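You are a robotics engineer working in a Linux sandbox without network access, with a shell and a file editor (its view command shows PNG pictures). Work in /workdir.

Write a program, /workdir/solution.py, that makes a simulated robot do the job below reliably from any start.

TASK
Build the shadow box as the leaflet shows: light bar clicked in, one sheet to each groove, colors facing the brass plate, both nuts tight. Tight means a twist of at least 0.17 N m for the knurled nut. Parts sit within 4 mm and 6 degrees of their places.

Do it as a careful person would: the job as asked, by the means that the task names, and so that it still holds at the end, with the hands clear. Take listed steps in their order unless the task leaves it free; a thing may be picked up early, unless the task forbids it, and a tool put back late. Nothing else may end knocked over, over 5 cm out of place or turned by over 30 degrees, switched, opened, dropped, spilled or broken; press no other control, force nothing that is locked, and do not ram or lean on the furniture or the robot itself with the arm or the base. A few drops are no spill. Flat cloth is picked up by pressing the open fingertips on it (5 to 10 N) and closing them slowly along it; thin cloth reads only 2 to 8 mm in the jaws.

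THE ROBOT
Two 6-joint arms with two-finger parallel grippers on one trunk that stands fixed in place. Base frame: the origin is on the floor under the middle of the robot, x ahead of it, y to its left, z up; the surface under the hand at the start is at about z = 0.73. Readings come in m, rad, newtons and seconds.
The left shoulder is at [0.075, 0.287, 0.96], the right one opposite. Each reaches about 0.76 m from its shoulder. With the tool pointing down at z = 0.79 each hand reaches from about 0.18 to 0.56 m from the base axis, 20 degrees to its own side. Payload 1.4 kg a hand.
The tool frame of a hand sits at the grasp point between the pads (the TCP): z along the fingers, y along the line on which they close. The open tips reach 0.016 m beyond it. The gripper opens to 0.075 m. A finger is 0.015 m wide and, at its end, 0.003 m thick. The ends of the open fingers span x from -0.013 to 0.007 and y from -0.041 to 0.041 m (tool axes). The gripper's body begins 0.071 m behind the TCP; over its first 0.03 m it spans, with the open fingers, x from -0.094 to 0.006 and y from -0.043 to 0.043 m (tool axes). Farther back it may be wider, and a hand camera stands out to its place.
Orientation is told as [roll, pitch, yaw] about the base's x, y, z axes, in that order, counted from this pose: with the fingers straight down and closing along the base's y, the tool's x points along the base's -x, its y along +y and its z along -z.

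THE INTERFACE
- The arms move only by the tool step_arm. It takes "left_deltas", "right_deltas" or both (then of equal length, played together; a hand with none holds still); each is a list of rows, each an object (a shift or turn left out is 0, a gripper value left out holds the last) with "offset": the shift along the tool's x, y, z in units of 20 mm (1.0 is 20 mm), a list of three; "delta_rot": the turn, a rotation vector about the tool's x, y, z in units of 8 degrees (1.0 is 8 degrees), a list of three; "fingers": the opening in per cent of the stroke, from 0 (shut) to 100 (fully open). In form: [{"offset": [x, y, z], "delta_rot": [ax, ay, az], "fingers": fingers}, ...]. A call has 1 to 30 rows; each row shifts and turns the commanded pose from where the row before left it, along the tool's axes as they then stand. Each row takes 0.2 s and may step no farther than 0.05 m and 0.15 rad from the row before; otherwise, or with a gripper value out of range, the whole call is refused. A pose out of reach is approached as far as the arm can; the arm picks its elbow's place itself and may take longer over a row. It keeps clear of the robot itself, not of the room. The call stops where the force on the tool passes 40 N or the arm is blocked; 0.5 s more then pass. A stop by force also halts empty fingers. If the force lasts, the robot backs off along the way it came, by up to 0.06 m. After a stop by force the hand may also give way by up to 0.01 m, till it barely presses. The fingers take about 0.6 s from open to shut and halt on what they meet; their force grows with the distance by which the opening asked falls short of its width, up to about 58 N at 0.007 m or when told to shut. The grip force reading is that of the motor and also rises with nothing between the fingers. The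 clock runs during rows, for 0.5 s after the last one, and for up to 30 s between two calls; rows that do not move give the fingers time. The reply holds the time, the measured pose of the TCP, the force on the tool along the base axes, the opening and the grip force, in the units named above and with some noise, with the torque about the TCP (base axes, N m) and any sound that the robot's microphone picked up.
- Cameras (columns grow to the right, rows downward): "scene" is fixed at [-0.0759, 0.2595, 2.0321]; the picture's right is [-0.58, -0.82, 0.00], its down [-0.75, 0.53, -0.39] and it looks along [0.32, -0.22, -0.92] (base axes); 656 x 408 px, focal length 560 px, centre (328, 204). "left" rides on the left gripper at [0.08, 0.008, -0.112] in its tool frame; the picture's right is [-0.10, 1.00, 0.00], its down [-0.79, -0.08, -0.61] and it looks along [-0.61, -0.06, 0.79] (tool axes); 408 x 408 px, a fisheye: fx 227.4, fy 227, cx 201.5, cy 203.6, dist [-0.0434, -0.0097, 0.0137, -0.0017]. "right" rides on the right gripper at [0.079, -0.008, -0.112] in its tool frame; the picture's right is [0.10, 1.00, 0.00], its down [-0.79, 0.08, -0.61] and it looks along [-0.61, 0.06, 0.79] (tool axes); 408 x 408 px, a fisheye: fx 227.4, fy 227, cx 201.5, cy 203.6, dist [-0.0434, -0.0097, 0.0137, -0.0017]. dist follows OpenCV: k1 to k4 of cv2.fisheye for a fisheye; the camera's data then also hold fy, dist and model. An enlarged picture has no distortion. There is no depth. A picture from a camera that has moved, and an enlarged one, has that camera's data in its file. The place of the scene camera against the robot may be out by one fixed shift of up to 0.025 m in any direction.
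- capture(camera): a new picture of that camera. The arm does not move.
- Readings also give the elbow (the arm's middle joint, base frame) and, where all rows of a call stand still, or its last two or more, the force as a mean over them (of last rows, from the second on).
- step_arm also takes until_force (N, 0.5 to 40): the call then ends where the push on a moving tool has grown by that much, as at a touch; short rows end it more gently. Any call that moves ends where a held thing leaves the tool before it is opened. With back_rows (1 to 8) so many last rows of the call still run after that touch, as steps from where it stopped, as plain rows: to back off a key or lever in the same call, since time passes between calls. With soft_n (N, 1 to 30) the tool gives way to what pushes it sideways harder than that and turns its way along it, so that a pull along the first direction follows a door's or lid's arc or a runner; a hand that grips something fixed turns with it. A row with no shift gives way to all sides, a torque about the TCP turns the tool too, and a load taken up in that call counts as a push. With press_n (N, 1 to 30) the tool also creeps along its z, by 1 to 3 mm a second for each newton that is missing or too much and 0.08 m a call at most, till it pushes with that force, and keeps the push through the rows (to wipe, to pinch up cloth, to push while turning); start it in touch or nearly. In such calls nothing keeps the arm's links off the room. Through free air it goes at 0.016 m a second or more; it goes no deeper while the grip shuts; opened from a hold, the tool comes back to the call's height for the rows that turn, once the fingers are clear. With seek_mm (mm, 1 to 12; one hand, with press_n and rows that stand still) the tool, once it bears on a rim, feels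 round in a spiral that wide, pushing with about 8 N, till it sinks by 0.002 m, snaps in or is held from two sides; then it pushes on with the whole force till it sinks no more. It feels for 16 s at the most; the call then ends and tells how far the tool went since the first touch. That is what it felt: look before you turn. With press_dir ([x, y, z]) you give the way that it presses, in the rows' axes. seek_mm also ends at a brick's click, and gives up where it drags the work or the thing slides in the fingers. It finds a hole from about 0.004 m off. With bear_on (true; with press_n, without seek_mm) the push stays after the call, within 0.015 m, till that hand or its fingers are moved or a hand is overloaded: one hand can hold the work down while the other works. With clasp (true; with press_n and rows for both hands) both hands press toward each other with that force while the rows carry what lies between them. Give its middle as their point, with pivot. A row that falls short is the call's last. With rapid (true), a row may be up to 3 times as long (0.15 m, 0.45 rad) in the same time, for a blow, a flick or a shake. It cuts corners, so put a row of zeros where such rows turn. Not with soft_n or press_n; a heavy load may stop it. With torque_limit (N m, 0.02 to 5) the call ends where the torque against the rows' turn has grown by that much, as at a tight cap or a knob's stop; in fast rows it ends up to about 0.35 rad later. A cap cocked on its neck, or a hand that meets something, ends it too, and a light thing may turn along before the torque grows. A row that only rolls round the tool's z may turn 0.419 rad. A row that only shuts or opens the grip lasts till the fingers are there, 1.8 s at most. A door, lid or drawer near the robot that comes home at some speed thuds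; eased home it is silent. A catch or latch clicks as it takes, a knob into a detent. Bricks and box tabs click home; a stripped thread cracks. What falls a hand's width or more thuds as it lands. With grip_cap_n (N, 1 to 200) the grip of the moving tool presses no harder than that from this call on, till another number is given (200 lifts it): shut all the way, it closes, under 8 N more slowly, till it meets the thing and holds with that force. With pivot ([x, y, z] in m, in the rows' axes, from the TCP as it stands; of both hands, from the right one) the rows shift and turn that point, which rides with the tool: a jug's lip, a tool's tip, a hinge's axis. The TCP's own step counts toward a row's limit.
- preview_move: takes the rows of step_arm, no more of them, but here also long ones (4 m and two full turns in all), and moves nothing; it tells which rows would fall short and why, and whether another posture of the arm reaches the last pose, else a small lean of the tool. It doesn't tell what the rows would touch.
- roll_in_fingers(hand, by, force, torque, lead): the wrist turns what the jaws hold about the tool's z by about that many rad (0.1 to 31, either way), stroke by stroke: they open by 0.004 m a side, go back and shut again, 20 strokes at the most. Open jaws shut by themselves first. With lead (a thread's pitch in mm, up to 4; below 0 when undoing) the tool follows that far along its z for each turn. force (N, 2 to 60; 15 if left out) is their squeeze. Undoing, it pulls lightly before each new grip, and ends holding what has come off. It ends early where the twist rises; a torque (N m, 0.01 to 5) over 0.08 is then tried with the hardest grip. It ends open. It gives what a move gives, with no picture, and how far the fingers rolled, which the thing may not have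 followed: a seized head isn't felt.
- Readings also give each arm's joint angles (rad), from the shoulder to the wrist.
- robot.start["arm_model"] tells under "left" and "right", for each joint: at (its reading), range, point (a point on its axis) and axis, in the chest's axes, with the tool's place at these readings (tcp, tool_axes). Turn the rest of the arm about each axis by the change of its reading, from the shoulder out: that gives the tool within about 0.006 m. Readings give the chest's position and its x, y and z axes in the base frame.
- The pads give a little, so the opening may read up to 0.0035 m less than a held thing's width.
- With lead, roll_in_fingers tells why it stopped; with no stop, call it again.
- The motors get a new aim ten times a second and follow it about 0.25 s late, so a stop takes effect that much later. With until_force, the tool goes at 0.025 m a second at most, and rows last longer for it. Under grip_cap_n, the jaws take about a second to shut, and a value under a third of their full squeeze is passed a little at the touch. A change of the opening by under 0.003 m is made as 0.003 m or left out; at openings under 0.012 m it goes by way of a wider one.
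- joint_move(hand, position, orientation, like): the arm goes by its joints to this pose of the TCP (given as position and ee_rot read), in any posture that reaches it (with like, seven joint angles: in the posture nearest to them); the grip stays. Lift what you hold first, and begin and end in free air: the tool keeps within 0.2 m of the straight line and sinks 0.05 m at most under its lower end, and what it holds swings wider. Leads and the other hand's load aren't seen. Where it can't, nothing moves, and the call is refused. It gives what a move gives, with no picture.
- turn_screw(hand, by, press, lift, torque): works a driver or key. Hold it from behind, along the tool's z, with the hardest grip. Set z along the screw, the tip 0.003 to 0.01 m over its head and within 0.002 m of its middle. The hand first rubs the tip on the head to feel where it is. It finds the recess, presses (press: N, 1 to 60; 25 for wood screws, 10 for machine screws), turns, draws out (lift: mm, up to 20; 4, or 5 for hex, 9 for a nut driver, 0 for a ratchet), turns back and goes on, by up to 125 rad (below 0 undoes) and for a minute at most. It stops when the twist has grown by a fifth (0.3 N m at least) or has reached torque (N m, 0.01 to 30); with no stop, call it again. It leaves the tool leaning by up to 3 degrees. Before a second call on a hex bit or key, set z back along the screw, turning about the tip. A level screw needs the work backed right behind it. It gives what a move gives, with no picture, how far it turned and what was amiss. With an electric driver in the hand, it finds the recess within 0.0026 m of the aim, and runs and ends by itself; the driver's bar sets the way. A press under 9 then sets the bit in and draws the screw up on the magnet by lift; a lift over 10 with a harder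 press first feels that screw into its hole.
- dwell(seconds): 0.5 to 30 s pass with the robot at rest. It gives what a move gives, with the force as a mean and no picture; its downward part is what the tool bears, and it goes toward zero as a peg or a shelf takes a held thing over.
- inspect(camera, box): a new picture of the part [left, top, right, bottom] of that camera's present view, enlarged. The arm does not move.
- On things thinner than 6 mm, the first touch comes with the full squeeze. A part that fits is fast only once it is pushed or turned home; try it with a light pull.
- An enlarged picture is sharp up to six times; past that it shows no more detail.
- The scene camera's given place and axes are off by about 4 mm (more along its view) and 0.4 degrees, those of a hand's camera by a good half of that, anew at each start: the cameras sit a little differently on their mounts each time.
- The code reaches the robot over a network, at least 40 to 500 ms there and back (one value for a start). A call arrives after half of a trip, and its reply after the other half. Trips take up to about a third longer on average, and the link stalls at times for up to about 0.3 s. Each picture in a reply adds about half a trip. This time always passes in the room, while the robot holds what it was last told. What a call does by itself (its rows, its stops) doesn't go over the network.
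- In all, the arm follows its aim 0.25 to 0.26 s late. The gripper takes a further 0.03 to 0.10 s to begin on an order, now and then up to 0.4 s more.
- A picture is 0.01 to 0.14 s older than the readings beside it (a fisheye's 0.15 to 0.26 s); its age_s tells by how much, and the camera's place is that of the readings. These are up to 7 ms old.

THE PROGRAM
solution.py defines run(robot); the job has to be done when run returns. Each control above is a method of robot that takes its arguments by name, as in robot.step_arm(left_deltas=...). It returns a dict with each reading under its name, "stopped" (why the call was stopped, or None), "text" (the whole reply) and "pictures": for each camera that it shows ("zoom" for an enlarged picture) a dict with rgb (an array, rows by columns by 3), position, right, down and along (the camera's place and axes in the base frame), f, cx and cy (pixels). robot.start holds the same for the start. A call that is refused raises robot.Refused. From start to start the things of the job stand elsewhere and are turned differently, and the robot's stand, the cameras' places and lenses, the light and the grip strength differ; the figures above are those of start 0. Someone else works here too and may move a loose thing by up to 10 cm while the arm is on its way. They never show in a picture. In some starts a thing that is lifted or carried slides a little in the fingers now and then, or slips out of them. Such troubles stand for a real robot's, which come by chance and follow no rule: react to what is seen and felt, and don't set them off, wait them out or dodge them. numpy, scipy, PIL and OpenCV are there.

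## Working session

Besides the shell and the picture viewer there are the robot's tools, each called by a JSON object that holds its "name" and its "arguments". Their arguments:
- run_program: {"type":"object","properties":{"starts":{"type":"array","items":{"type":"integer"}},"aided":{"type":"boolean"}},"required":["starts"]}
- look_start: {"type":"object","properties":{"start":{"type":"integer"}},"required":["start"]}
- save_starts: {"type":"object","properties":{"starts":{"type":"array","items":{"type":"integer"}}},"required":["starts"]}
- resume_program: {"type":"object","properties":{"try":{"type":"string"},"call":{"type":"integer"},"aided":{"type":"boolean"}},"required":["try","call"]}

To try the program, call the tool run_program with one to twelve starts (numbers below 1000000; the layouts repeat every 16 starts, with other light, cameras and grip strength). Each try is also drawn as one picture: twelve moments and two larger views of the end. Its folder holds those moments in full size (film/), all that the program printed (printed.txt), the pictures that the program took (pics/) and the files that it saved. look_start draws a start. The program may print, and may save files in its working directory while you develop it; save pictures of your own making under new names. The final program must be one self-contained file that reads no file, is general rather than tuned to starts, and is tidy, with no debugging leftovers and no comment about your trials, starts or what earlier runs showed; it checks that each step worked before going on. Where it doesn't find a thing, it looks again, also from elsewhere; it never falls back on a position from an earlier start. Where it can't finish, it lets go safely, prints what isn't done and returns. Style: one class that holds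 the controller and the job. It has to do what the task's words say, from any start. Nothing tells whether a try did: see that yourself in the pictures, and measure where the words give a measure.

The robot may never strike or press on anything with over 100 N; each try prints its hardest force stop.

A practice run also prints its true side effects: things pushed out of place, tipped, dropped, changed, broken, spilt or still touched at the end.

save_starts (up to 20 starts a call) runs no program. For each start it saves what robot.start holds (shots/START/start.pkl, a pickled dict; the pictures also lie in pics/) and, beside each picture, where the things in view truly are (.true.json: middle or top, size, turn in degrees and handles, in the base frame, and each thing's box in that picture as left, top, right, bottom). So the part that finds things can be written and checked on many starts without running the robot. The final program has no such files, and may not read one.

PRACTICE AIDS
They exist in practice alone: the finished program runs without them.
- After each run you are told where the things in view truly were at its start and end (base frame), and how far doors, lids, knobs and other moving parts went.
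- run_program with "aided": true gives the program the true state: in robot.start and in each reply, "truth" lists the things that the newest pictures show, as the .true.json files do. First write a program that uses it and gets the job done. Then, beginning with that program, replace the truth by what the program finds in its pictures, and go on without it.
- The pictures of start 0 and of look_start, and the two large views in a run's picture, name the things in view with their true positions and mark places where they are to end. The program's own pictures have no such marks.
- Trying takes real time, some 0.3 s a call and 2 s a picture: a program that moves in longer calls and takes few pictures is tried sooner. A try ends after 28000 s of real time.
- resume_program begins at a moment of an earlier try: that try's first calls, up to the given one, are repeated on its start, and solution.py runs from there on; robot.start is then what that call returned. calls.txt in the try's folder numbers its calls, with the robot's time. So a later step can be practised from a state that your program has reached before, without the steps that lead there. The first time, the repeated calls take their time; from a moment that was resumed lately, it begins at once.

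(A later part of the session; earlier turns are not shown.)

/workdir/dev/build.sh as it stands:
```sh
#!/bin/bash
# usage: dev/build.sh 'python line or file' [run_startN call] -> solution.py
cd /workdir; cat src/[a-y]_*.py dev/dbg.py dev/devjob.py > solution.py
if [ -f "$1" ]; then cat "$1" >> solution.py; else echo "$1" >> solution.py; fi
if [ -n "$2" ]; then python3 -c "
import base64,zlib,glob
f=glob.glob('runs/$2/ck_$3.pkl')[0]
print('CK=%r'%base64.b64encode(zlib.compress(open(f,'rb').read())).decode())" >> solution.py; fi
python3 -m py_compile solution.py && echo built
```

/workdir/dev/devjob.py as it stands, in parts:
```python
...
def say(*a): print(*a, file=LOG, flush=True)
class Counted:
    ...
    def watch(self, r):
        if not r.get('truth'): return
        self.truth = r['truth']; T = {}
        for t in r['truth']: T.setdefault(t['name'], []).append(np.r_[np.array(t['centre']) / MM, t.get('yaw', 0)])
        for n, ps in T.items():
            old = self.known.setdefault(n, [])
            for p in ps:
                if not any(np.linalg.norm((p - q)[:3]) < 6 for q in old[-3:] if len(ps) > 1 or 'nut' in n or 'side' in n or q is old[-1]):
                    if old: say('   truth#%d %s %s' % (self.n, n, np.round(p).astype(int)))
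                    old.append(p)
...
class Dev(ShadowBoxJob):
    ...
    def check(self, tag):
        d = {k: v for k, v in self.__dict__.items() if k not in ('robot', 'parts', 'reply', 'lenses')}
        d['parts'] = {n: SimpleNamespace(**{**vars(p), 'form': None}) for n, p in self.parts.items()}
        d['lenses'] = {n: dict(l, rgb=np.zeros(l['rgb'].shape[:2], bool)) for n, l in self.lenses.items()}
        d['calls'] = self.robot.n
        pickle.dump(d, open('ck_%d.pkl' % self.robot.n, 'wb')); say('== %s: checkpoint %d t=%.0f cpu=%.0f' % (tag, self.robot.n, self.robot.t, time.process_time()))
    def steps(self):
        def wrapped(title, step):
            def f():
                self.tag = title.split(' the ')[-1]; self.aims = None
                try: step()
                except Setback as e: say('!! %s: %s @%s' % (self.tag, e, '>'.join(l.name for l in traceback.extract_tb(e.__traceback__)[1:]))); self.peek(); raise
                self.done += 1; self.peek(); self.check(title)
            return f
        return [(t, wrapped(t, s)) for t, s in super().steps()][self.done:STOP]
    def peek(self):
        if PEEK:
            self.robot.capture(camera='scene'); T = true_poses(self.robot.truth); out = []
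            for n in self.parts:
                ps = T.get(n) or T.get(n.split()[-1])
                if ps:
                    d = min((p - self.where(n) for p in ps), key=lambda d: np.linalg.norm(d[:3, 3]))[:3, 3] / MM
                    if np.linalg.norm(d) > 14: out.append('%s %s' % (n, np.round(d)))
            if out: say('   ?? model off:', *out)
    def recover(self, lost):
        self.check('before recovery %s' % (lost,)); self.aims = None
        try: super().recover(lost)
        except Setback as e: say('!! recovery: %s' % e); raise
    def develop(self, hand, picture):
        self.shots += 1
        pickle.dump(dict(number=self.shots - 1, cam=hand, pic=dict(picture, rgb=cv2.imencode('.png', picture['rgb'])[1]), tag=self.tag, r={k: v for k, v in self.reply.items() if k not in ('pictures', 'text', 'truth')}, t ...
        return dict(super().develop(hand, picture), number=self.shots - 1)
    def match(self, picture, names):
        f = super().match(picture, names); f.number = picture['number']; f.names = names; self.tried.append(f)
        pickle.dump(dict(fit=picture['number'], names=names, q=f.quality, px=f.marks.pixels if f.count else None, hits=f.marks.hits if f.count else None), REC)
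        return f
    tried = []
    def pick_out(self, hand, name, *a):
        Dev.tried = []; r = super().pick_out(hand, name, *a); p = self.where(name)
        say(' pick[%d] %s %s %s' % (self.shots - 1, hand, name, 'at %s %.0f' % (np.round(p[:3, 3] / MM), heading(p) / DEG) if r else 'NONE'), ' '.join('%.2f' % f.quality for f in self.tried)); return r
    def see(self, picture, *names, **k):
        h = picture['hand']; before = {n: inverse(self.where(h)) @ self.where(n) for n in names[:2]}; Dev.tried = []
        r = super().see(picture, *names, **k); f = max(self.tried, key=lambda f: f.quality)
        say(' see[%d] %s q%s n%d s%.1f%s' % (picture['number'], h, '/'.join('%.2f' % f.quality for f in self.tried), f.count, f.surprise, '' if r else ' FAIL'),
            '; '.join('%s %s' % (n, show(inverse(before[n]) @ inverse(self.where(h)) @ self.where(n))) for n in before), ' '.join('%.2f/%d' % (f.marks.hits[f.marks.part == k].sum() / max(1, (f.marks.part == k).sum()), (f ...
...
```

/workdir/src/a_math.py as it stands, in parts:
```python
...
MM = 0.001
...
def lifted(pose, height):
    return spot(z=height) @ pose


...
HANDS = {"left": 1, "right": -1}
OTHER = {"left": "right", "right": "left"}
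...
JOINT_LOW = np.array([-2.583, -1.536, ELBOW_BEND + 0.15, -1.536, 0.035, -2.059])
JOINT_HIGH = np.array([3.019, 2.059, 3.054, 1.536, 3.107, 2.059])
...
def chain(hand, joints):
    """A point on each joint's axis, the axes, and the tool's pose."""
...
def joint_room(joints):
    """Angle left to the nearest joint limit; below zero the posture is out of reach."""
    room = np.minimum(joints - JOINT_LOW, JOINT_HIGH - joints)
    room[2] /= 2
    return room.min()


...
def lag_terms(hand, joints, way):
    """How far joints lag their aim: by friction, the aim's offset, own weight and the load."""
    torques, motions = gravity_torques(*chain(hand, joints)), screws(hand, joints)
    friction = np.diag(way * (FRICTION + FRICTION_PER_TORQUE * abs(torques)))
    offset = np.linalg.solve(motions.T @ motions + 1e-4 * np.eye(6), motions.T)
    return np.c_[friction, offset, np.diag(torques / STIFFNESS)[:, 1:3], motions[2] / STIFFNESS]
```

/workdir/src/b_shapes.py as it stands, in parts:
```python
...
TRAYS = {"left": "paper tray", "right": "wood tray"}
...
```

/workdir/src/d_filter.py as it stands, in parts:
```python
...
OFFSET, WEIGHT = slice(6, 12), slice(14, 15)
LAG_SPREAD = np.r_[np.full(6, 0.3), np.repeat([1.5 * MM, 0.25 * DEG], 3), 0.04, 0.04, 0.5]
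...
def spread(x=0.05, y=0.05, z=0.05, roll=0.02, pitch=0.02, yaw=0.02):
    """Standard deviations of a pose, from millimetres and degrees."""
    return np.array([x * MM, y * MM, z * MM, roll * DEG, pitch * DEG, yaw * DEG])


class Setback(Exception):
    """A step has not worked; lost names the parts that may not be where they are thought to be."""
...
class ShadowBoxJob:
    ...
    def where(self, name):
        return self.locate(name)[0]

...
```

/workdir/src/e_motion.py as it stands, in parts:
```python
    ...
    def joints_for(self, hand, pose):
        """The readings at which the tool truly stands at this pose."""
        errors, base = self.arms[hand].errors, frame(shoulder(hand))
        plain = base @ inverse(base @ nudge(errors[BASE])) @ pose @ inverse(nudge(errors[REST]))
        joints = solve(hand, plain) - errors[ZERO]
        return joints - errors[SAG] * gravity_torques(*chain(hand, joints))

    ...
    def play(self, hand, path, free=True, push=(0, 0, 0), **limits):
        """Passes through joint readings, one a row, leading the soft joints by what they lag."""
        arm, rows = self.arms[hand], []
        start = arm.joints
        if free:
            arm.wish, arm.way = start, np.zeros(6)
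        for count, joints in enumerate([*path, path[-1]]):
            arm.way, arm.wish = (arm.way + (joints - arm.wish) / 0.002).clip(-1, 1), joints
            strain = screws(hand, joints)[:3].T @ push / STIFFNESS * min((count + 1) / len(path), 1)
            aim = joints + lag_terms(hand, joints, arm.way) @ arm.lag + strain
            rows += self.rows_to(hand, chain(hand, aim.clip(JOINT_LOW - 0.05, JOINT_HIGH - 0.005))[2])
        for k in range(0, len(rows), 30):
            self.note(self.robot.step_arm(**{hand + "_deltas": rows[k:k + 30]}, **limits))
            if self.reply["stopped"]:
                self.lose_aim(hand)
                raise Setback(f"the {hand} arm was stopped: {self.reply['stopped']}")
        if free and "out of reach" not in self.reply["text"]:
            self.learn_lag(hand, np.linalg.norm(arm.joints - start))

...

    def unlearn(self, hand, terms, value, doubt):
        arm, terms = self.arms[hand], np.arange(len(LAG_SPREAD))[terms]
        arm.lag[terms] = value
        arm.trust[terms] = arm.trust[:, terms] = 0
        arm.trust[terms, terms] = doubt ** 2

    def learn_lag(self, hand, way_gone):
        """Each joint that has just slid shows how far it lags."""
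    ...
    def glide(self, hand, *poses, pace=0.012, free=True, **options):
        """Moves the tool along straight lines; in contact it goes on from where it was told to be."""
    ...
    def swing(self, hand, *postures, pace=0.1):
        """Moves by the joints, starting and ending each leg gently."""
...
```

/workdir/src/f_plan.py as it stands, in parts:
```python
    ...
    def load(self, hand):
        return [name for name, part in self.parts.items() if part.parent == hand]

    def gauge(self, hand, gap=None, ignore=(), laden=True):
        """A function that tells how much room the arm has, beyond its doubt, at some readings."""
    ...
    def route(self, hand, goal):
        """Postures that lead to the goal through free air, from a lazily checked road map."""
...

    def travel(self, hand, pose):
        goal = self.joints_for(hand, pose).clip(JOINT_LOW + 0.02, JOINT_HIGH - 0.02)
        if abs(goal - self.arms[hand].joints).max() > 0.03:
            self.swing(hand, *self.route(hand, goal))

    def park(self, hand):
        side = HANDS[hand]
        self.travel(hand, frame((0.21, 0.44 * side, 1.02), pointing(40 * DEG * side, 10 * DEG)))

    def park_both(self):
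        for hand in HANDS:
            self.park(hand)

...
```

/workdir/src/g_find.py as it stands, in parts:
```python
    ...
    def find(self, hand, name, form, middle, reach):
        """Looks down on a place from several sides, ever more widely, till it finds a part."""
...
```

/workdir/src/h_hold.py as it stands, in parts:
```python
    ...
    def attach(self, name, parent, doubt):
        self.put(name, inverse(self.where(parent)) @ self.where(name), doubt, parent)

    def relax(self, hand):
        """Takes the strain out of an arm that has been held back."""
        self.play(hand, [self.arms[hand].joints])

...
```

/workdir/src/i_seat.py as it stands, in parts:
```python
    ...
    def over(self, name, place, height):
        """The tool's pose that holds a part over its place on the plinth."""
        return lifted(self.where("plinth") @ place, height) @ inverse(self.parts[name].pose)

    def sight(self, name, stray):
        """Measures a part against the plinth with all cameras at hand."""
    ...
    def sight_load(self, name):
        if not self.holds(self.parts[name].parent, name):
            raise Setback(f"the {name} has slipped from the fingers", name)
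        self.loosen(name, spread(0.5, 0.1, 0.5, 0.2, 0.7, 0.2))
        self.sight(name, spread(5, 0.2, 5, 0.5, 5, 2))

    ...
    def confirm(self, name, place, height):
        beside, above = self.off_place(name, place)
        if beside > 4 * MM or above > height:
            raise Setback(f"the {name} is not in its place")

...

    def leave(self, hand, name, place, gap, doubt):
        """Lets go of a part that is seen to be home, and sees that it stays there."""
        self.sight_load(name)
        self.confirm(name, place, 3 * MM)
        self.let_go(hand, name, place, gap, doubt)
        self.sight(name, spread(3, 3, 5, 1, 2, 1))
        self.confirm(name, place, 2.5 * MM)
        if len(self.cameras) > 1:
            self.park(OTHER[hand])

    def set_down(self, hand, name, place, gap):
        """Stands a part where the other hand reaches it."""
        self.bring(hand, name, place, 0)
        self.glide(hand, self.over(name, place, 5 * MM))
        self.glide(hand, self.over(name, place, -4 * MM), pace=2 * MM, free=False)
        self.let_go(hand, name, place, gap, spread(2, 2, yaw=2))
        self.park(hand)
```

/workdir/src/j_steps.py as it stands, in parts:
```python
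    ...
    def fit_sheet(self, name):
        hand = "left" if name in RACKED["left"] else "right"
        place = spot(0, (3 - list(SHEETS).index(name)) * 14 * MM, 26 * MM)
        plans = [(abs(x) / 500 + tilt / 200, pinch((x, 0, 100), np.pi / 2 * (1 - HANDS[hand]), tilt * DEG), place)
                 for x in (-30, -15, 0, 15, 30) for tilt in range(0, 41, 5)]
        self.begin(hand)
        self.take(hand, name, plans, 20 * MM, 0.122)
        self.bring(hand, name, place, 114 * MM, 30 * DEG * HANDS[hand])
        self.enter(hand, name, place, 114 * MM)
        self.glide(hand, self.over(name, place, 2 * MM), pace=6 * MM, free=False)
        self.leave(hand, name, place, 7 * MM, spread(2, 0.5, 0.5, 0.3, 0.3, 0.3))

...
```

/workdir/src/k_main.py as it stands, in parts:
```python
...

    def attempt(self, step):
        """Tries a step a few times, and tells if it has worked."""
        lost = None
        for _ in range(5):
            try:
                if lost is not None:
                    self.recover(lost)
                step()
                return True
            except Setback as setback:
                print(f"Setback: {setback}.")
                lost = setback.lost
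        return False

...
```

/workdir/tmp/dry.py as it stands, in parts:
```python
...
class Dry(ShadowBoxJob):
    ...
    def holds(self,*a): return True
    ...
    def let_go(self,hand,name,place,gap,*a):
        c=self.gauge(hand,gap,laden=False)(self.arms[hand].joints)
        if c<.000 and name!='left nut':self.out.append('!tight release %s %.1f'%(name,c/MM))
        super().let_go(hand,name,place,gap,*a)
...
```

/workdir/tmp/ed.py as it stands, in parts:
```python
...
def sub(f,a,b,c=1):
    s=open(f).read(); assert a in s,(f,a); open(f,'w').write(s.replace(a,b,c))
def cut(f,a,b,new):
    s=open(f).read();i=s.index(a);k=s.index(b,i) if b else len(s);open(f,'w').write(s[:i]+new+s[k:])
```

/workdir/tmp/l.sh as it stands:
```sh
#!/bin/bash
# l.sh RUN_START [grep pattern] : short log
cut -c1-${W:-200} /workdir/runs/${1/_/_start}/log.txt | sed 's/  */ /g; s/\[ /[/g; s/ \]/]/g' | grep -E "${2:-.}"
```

View /workdir/runs/027_start9/film.png

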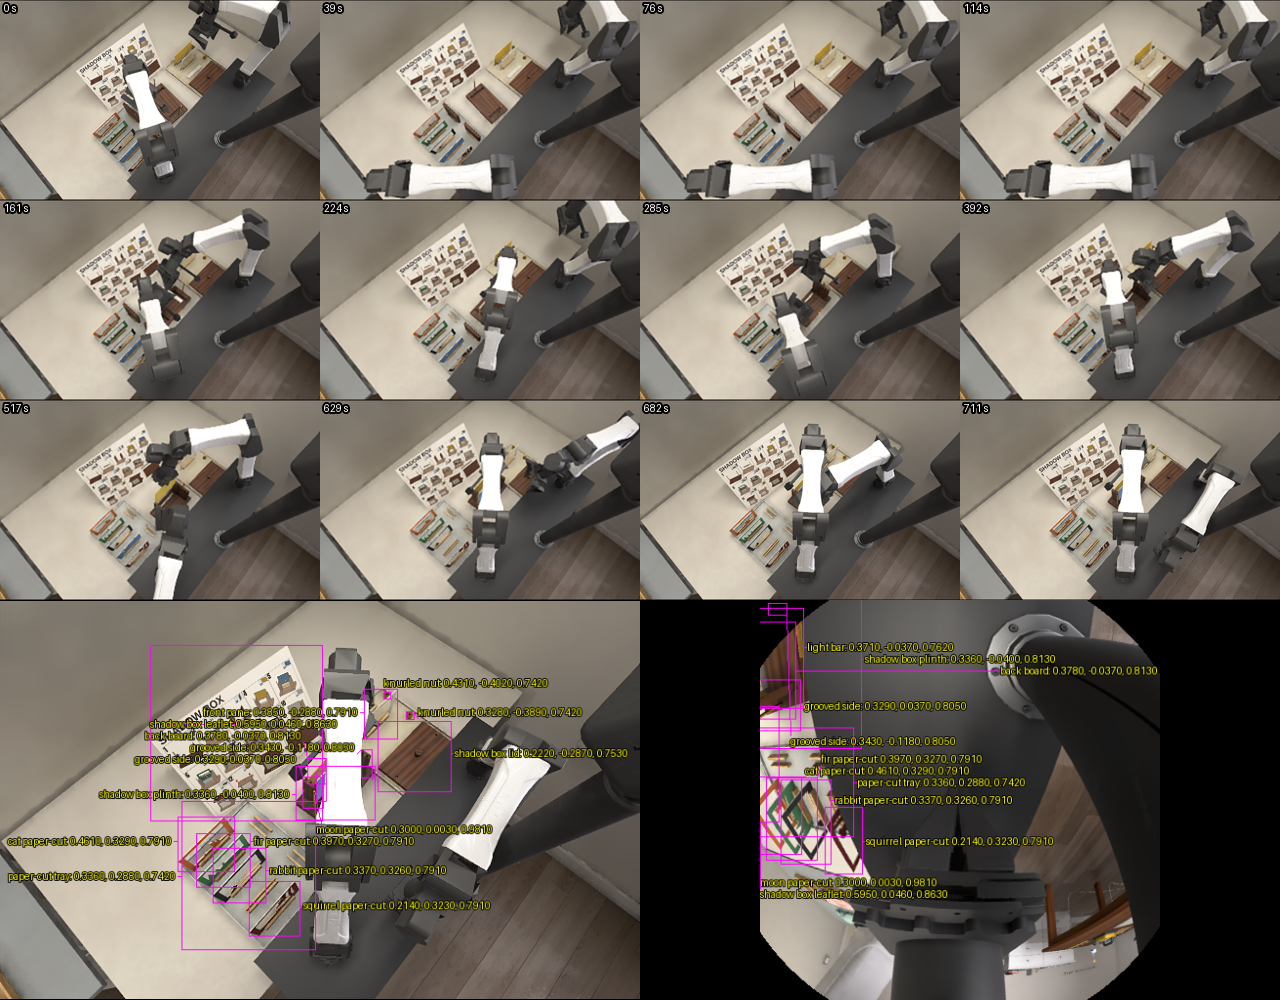

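```bash
cd /workdir && ls -l --time-style=full-iso runs/027_start9/{log.txt,ck_46.pkl,film.png} | cut -c30-; W=170 tmp/l.sh 027_9 | awk '/truth#294/{f=1} f' | grep -v '??' | head -75
```

```text
173 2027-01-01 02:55:26.447861516 +0000 runs/027_start9/ck_46.pkl
329 1970-01-01 00:00:00.000000000 +0000 runs/027_start9/film.png
250 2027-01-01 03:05:00.192833535 +0000 runs/027_start9/log.txt
 truth#294 moon paper-cut [300 9 940 -88]
 move#294 left rows 22 at [307 6 998] lag [-0.9 0.5 -2.5 0.4 0.3 -0.1] F [-0.9 1.7 -1.5] Tz 0.01 gap 1.3
 grip right 75.0 -> 74.6 (0 N)
 move#296 right rows 28 at [176 -119 990] lag [-0.3 -0.9 1.3 -0.2 -0.3 -0.1] F [0.8 0.9 1.4] Tz 0.05 gap 74.6
 watch right True
 see[92] right q0.51/0.52/0.86 n768 s1.9 moon [-1. 2. 0.3] [0.2 0.1 -0.12]; plinth [1.2 1.6 -0.8] [0.11 -0.28 -0.16] 0.86/223 0.82/53 0.90/372 0.86/120
 rel [-2.2 -0.5 127.8] [-0.13 0.71 -0.08]
 see[93] left q0.81 n736 s1.4 moon [0.2 -0.4 -0.2] [-0.14 -0. 0.08]; plinth [0.7 -1. 0.1] [-0.08 -0.03 -0.05] 0.91/143 0.88/179 0.76/167 0.75/247
 rel [-2.5 -0.2 127.6] [-0.2 0.73 0.06]
 truth#299 moon paper-cut [301 5 934 -88]
 move#299 left rows 5 at [309 4 993] lag [1.4 -0.9 1.2 -0.3 -0.1 0.1] F [1.3 -1.7 1.2] Tz -0.02 gap 1.3
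 see[94] right q0.83 n771 s1.8 moon [-0.3 -0.1 -0.7] [-0.06 0.01 -0.]; plinth [-0.1 -0.3 -0.3] [-0.03 -0.04 0.11] 0.84/222 0.74/57 0.89/355 0.86/137
 rel [1.4 1.4 121.8] [0.07 -0.21 -0.03]
 see[95] left q0.80 n751 s1.4 moon [0.3 0.1 0.1] [0.04 -0.06 0.02]; plinth [0.5 -0. 0.1] [-0.04 -0.06 -0.01] 0.86/140 0.89/179 0.74/181 0.75/251
 rel [1.4 1.4 121.8] [0.14 -0.21 0.]
 move#302 left rows 4 at [308 5 989] lag [0.2 0.2 0.4 0.1 0. -0.1] F [2.5 -1.5 0.2] Tz 0.00 gap 1.3
 off moon [-0.3 -0.1 117.9] [-0.06 0.09 -0.11]
 truth#303 moon paper-cut [300 6 921 -88]
 move#303 left rows 5 at [308 4 979] lag [-0.1 -0.4 0.5 0.1 0.1 0.] F [2.8 -2.8 1.6] Tz -0.04 gap 1.3
 off moon [0.3 -0.5 108.4] [-0.06 0.08 0.]
 truth#304 moon paper-cut [300 6 817 -88]
 move#304 left rows 18 at [307 4 875] lag [-0.7 -0.5 1.7 -0.3 -0.3 -0.] F [-0.4 0.1 0.6] Tz 0.04 gap 1.3
 see[96] right q0.83 n1022 s1.7 moon [0.1 0.6 0.9] [-0.02 0.05 0.]; plinth [-0.2 0.6 -0.1] [-0.01 0. 0.04] 0.93/103 0.73/252 0.86/422 0.85/245
 rel [1.5 -0.5 4.7] [0.2 -0.24 -0.05]
 see[97] left q0.67/0.83 n743 s2.1 moon [-0.8 0.8 0.1] [0.39 0.18 0.01]; plinth [0.2 -0.9 0.6] [-0.04 0.04 -0.07] 0.93/77 0.90/222 0.74/210 0.80/234
 rel [0.5 1.2 4.3] [0.63 -0.11 0.03]
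 off moon [0.5 1.2 4.3] [0.63 -0.11 0.03]
!! moon: the moon is not in its place @fit_sheet>leave>confirm
== before recovery (): checkpoint 307 t=593 cpu=37
 move#308 left rows 1 at [308 4 875] lag [0.1 -0. 0.1 0. 0. -0.] F [-0.3 1.8 -1.6] Tz -0.01 gap 1.3
 truth#309 moon paper-cut [301 5 866 -88]
 move#309 left rows 9 at [309 4 925] lag [1.6 -0.2 0.2 -0.1 0. 0.1] F [-0.3 0.5 -1.3] Tz -0.03 gap 1.3
 move#310 right rows 1 at [175 -121 989] lag [0.4 -0.2 -0.2 -0.1 -0.1 -0.1] F [0.5 -0.3 0.5] Tz 0.02 gap 74.6
 move#311 right rows 9 at [176 -120 1039] lag [0.6 0.3 0. 0.5 -0.2 0.2] F [-0.7 -0.1 -1.8] Tz -0.04 gap 74.6
 move#312 right rows 23 at [210 -440 1019] lag [0.1 0.2 -0.5 0.2 -0. -0.3] F [-0.4 0.8 -2.7] Tz -0.01 gap 74.6
 truth#313 shadow box plinth [336 -40 813 -85]
 truth#313 grooved side [329 37 805 -85]
 truth#313 grooved side [343 -118 805 95]
 truth#313 moon paper-cut [300 4 941 -88]
 truth#313 back board [378 -37 813 -85]
 truth#313 light bar [371 -37 762 95]
 move#313 left rows 29 at [308 3 999] lag [0.5 -1.6 -0.1 0. -0.3 -0.1] F [2.4 -2.2 0.6] Tz 0.01 gap 1.3
 grip right 75.0 -> 74.6 (0 N)
 move#316 right rows 31 at [176 -118 988] lag [-0.6 0.8 -0.3 -0.3 0.1 0.3] F [0.9 -0.5 2.] Tz 0.06 gap 74.6
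 watch right True
 see[98] right q0.31/0.31/0.33 n746 s1.7 FAIL moon [-0. 0. 0.] [0. -0. 0.]; plinth [0. 0. 0.] [-0. -0. 0.] 0.87/216 0.12/49 0.13/375 0.04/106
 see[99] left q0.25/0.25/0.30 n665 s2.9 FAIL moon [-0. 0. -0.] [-0. -0. -0.]; plinth [0. 0. 0.] [-0. -0. 0.] 0.94/140 0.10/180 0.08/100 0.18/245
!! moon: the moon is not seen over its place @fit_sheet>bring>bring>sight_load>sight
== before recovery ('moon', 'plinth'): checkpoint 319 t=630 cpu=44
 move#320 left rows 1 at [307 3 999] lag [-0.1 -0.1 -0. -0. 0. 0.] F [0.1 0.9 -0.5] Tz 0.01 gap 1.3
 truth#321 moon paper-cut [299 4 981 -88]
 move#321 left rows 8 at [308 3 1039] lag [0.3 0.7 0.1 -0.2 -0.2 0.] F [-2.3 1.7 -3.5] Tz 0.01 gap 1.3
 move#322 right rows 1 at [176 -119 987] lag [0.5 -0.4 -0.1 -0.1 0.1 -0.] F [-0.6 1. 0.] Tz 0.00 gap 74.6
 move#323 right rows 9 at [177 -119 1038] lag [1.1 -0.6 1. -0. -0. -0.1] F [0.9 -0.1 -2.4] Tz 0.01 gap 74.6
 grip right 0.0 -> 0.0 (41 N)
 #325 step_arm: right hand out of reach, approached as far as the arm can: row 22 (row 22: the arm would meet the other arm; short by 0.008 m and 0.0 rad)
 move#325 right rows 27 at [227 18 965] lag [-74.2 16.2 -27.5 0.5 -0.1 0.1] F [-2.4 -4.5 -2.1] Tz 0.01 gap 0.0
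 pick[105] right plinth at [343. -33. 730.] -85 0.17 0.10 0.50 0.45 0.19 0.24 0.29 0.13 0.12 0.15
!! moon: the right arm finds no free way @fit_sheet>begin>park>travel>route
== before recovery (): checkpoint 332 t=667 cpu=76
 move#333 left rows 1 at [308 2 1040] lag [-0. -1. -0.2 -0.1 -0.1 -0.1] F [2.8 -2.4 1.6] Tz -0.01 gap 1.3
 move#334 right rows 1 at [155 37 936] lag [-72.8 17.5 -29.1 -0.1 0.3 0.3] F [0.3 3.4 0.5] Tz 0.01 gap 0.0
 #335 step_arm: right hand out of reach, approached as far as the arm can: row 5 (row 5: the arm would meet the other arm; short by 0.004 m and 0.0 rad)
 move#335 right rows 9 at [81 54 949] lag [-74.2 16.7 -36.9 1.8 0.1 0.2] F [-0.1 -4. -1.5] Tz 0.05 gap 0.0
!! moon: the right arm finds no free way @fit_sheet>begin>park>travel>route
== before recovery (): checkpoint 336 t=687 cpu=83
 move#337 left rows 1 at [308 2 1039] lag [-0.1 0.1 -0.1 0.1 0.1 -0.] F [0.9 -0.6 -0.9] Tz -0.01 gap 1.3
 #338 step_arm: the right forearm leant on something, up to 9 N
 move#338 right rows 1 at [15 72 924] lag [-66.5 17.4 -26.5 2.3 0.2 -1.1] F [2. -4.5 -1.3] Tz -0.01 gap 0.0
 #339 step_arm: right hand out of reach, approached as far as the arm can: row 1 (row 1: the arm would meet the robot's body; short by 0.032 m and 0.017 rad) | the righ
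 move#339 right rows 9 at [15 72 924] lag [-0.2 0.1 -50. 0. 0. 0.] F [1.3 -3.5 0.4] Tz 0.05 gap 0.0
!! moon: the right arm finds no free way @fit_sheet>begin>park>travel>route
end t=698
```

```bash
cd /workdir && python3 - <<'E'
exec(open('tmp/ed.py').read())
cut('src/e_motion.py','''            if self.reply["stopped"]:''','    def unlearn','''            if self.reply["stopped"] or "out of reach" in self.reply["text"]:
                self.lose_aim(hand)
                raise Setback(f"the {hand} arm has stopped: {self.reply['stopped'] or 'out of reach'}")
        if free:
            self.learn_lag(hand, np.linalg.norm(arm.joints - start))

    def lose_aim(self, hand):
        """The robot has cut a move short, and aims the arm at about where it stands."""
        arm = self.arms[hand]
        arm.aim, arm.wish, arm.way = arm.read, arm.joints, np.zeros(6)
        self.unlearn(hand, OFFSET, 0.0, 2 * LAG_SPREAD[OFFSET])
        if not self.reply["stopped"]:
            arm.aim = chain(hand, arm.joints + lag_terms(hand, arm.joints, arm.way) @ arm.lag)[2]

''')
cut('src/f_plan.py','    def travel','    def park(','''    def come_clear(self, hand):
        """Draws a hand that is in among things straight up, as far as it needs and reaches."""
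        clearance, start = self.gauge(hand), self.where(hand)
        for height in np.arange(0, 0.16, 0.01):
            joints = self.joints_for(hand, lifted(start, height))
            if clearance(joints) > 0 or joint_room(joints) < 0.05:
                break
        if height > 0:
            self.glide(hand, lifted(start, height))

    def travel(self, hand, pose):
        goal = self.joints_for(hand, pose).clip(JOINT_LOW + 0.02, JOINT_HIGH - 0.02)
        if self.gauge(hand)(goal) < -0.02:
            raise Setback(f"something is in the {hand} arm's way")
        if abs(goal - self.arms[hand].joints).max() > 0.03:
            self.come_clear(hand)
            self.swing(hand, *self.route(hand, goal))

''')
cut('src/i_seat.py','    def leave','    def set_down','''    def leave(self, hand, name, place, gap, doubt):
        """Lets go of a part that is seen to be home, and sees that it stays there."""
        self.sight_load(name)
        self.confirm(name, place, 7 * MM)
        self.let_go(hand, name, place, gap, doubt)
        self.sight(name, spread(3, 3, 5, 1, 2, 1))
        self.confirm(name, place, 2.5 * MM)
        if len(self.cameras) > 1:
            self.park(OTHER[hand])

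''')
sub('src/j_steps.py','self.glide(hand, self.over(name, place, 2 * MM), pace=6 * MM, free=False)','self.glide(hand, self.over(name, place, 1 * MM), pace=6 * MM, free=False)')
cut('src/k_main.py','    def recover','    def attempt','''    def recover(self, lost):
        """Gets the hands clear after a setback and looks for what may have moved."""
        for hand in HANDS:
            self.relax(hand)
            for name in self.load(hand):
                if not self.holds(hand, name):
                    self.attach(name, None, spread())
                    lost += (name,)
        if lost:
            self.park_both()
        for name in dict.fromkeys(lost):
            if self.parts[name].parent in TRAYS.values():
                name = self.parts[name].parent
            if self.parts[name].parent is None:
                middle = self.where(name)[:3, 3]
                hand = min(HANDS, key=lambda h: len(self.load(h)) - HANDS[h] * middle[1])
                self.find(hand, name, self.parts[name].form, middle, 0.12)
                self.park(hand)

''')
# dev log: compact truth tracking (only things that are not being handled), model-off only on setbacks
sub('dev/devjob.py',"self.done += 1; self.peek(); self.check(title)","self.done += 1; self.peek(False); self.check(title)")
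sub('dev/devjob.py',"def peek(self):","def peek(self, tell=True):")
sub('dev/devjob.py',"if out: say(","if out and tell: say(")
sub('dev/devjob.py',"for q in old[-3:] if","for q in old[-40:] if")
E
python3 tmp/dry.py 9 & python3 tmp/dry.py 12; wait; dev/build.sh ''
```

```text
9: rows 2948 58s | !tight light bar 0.3 | !tight light bar -17.4
12: rows 2875 79s
built
```

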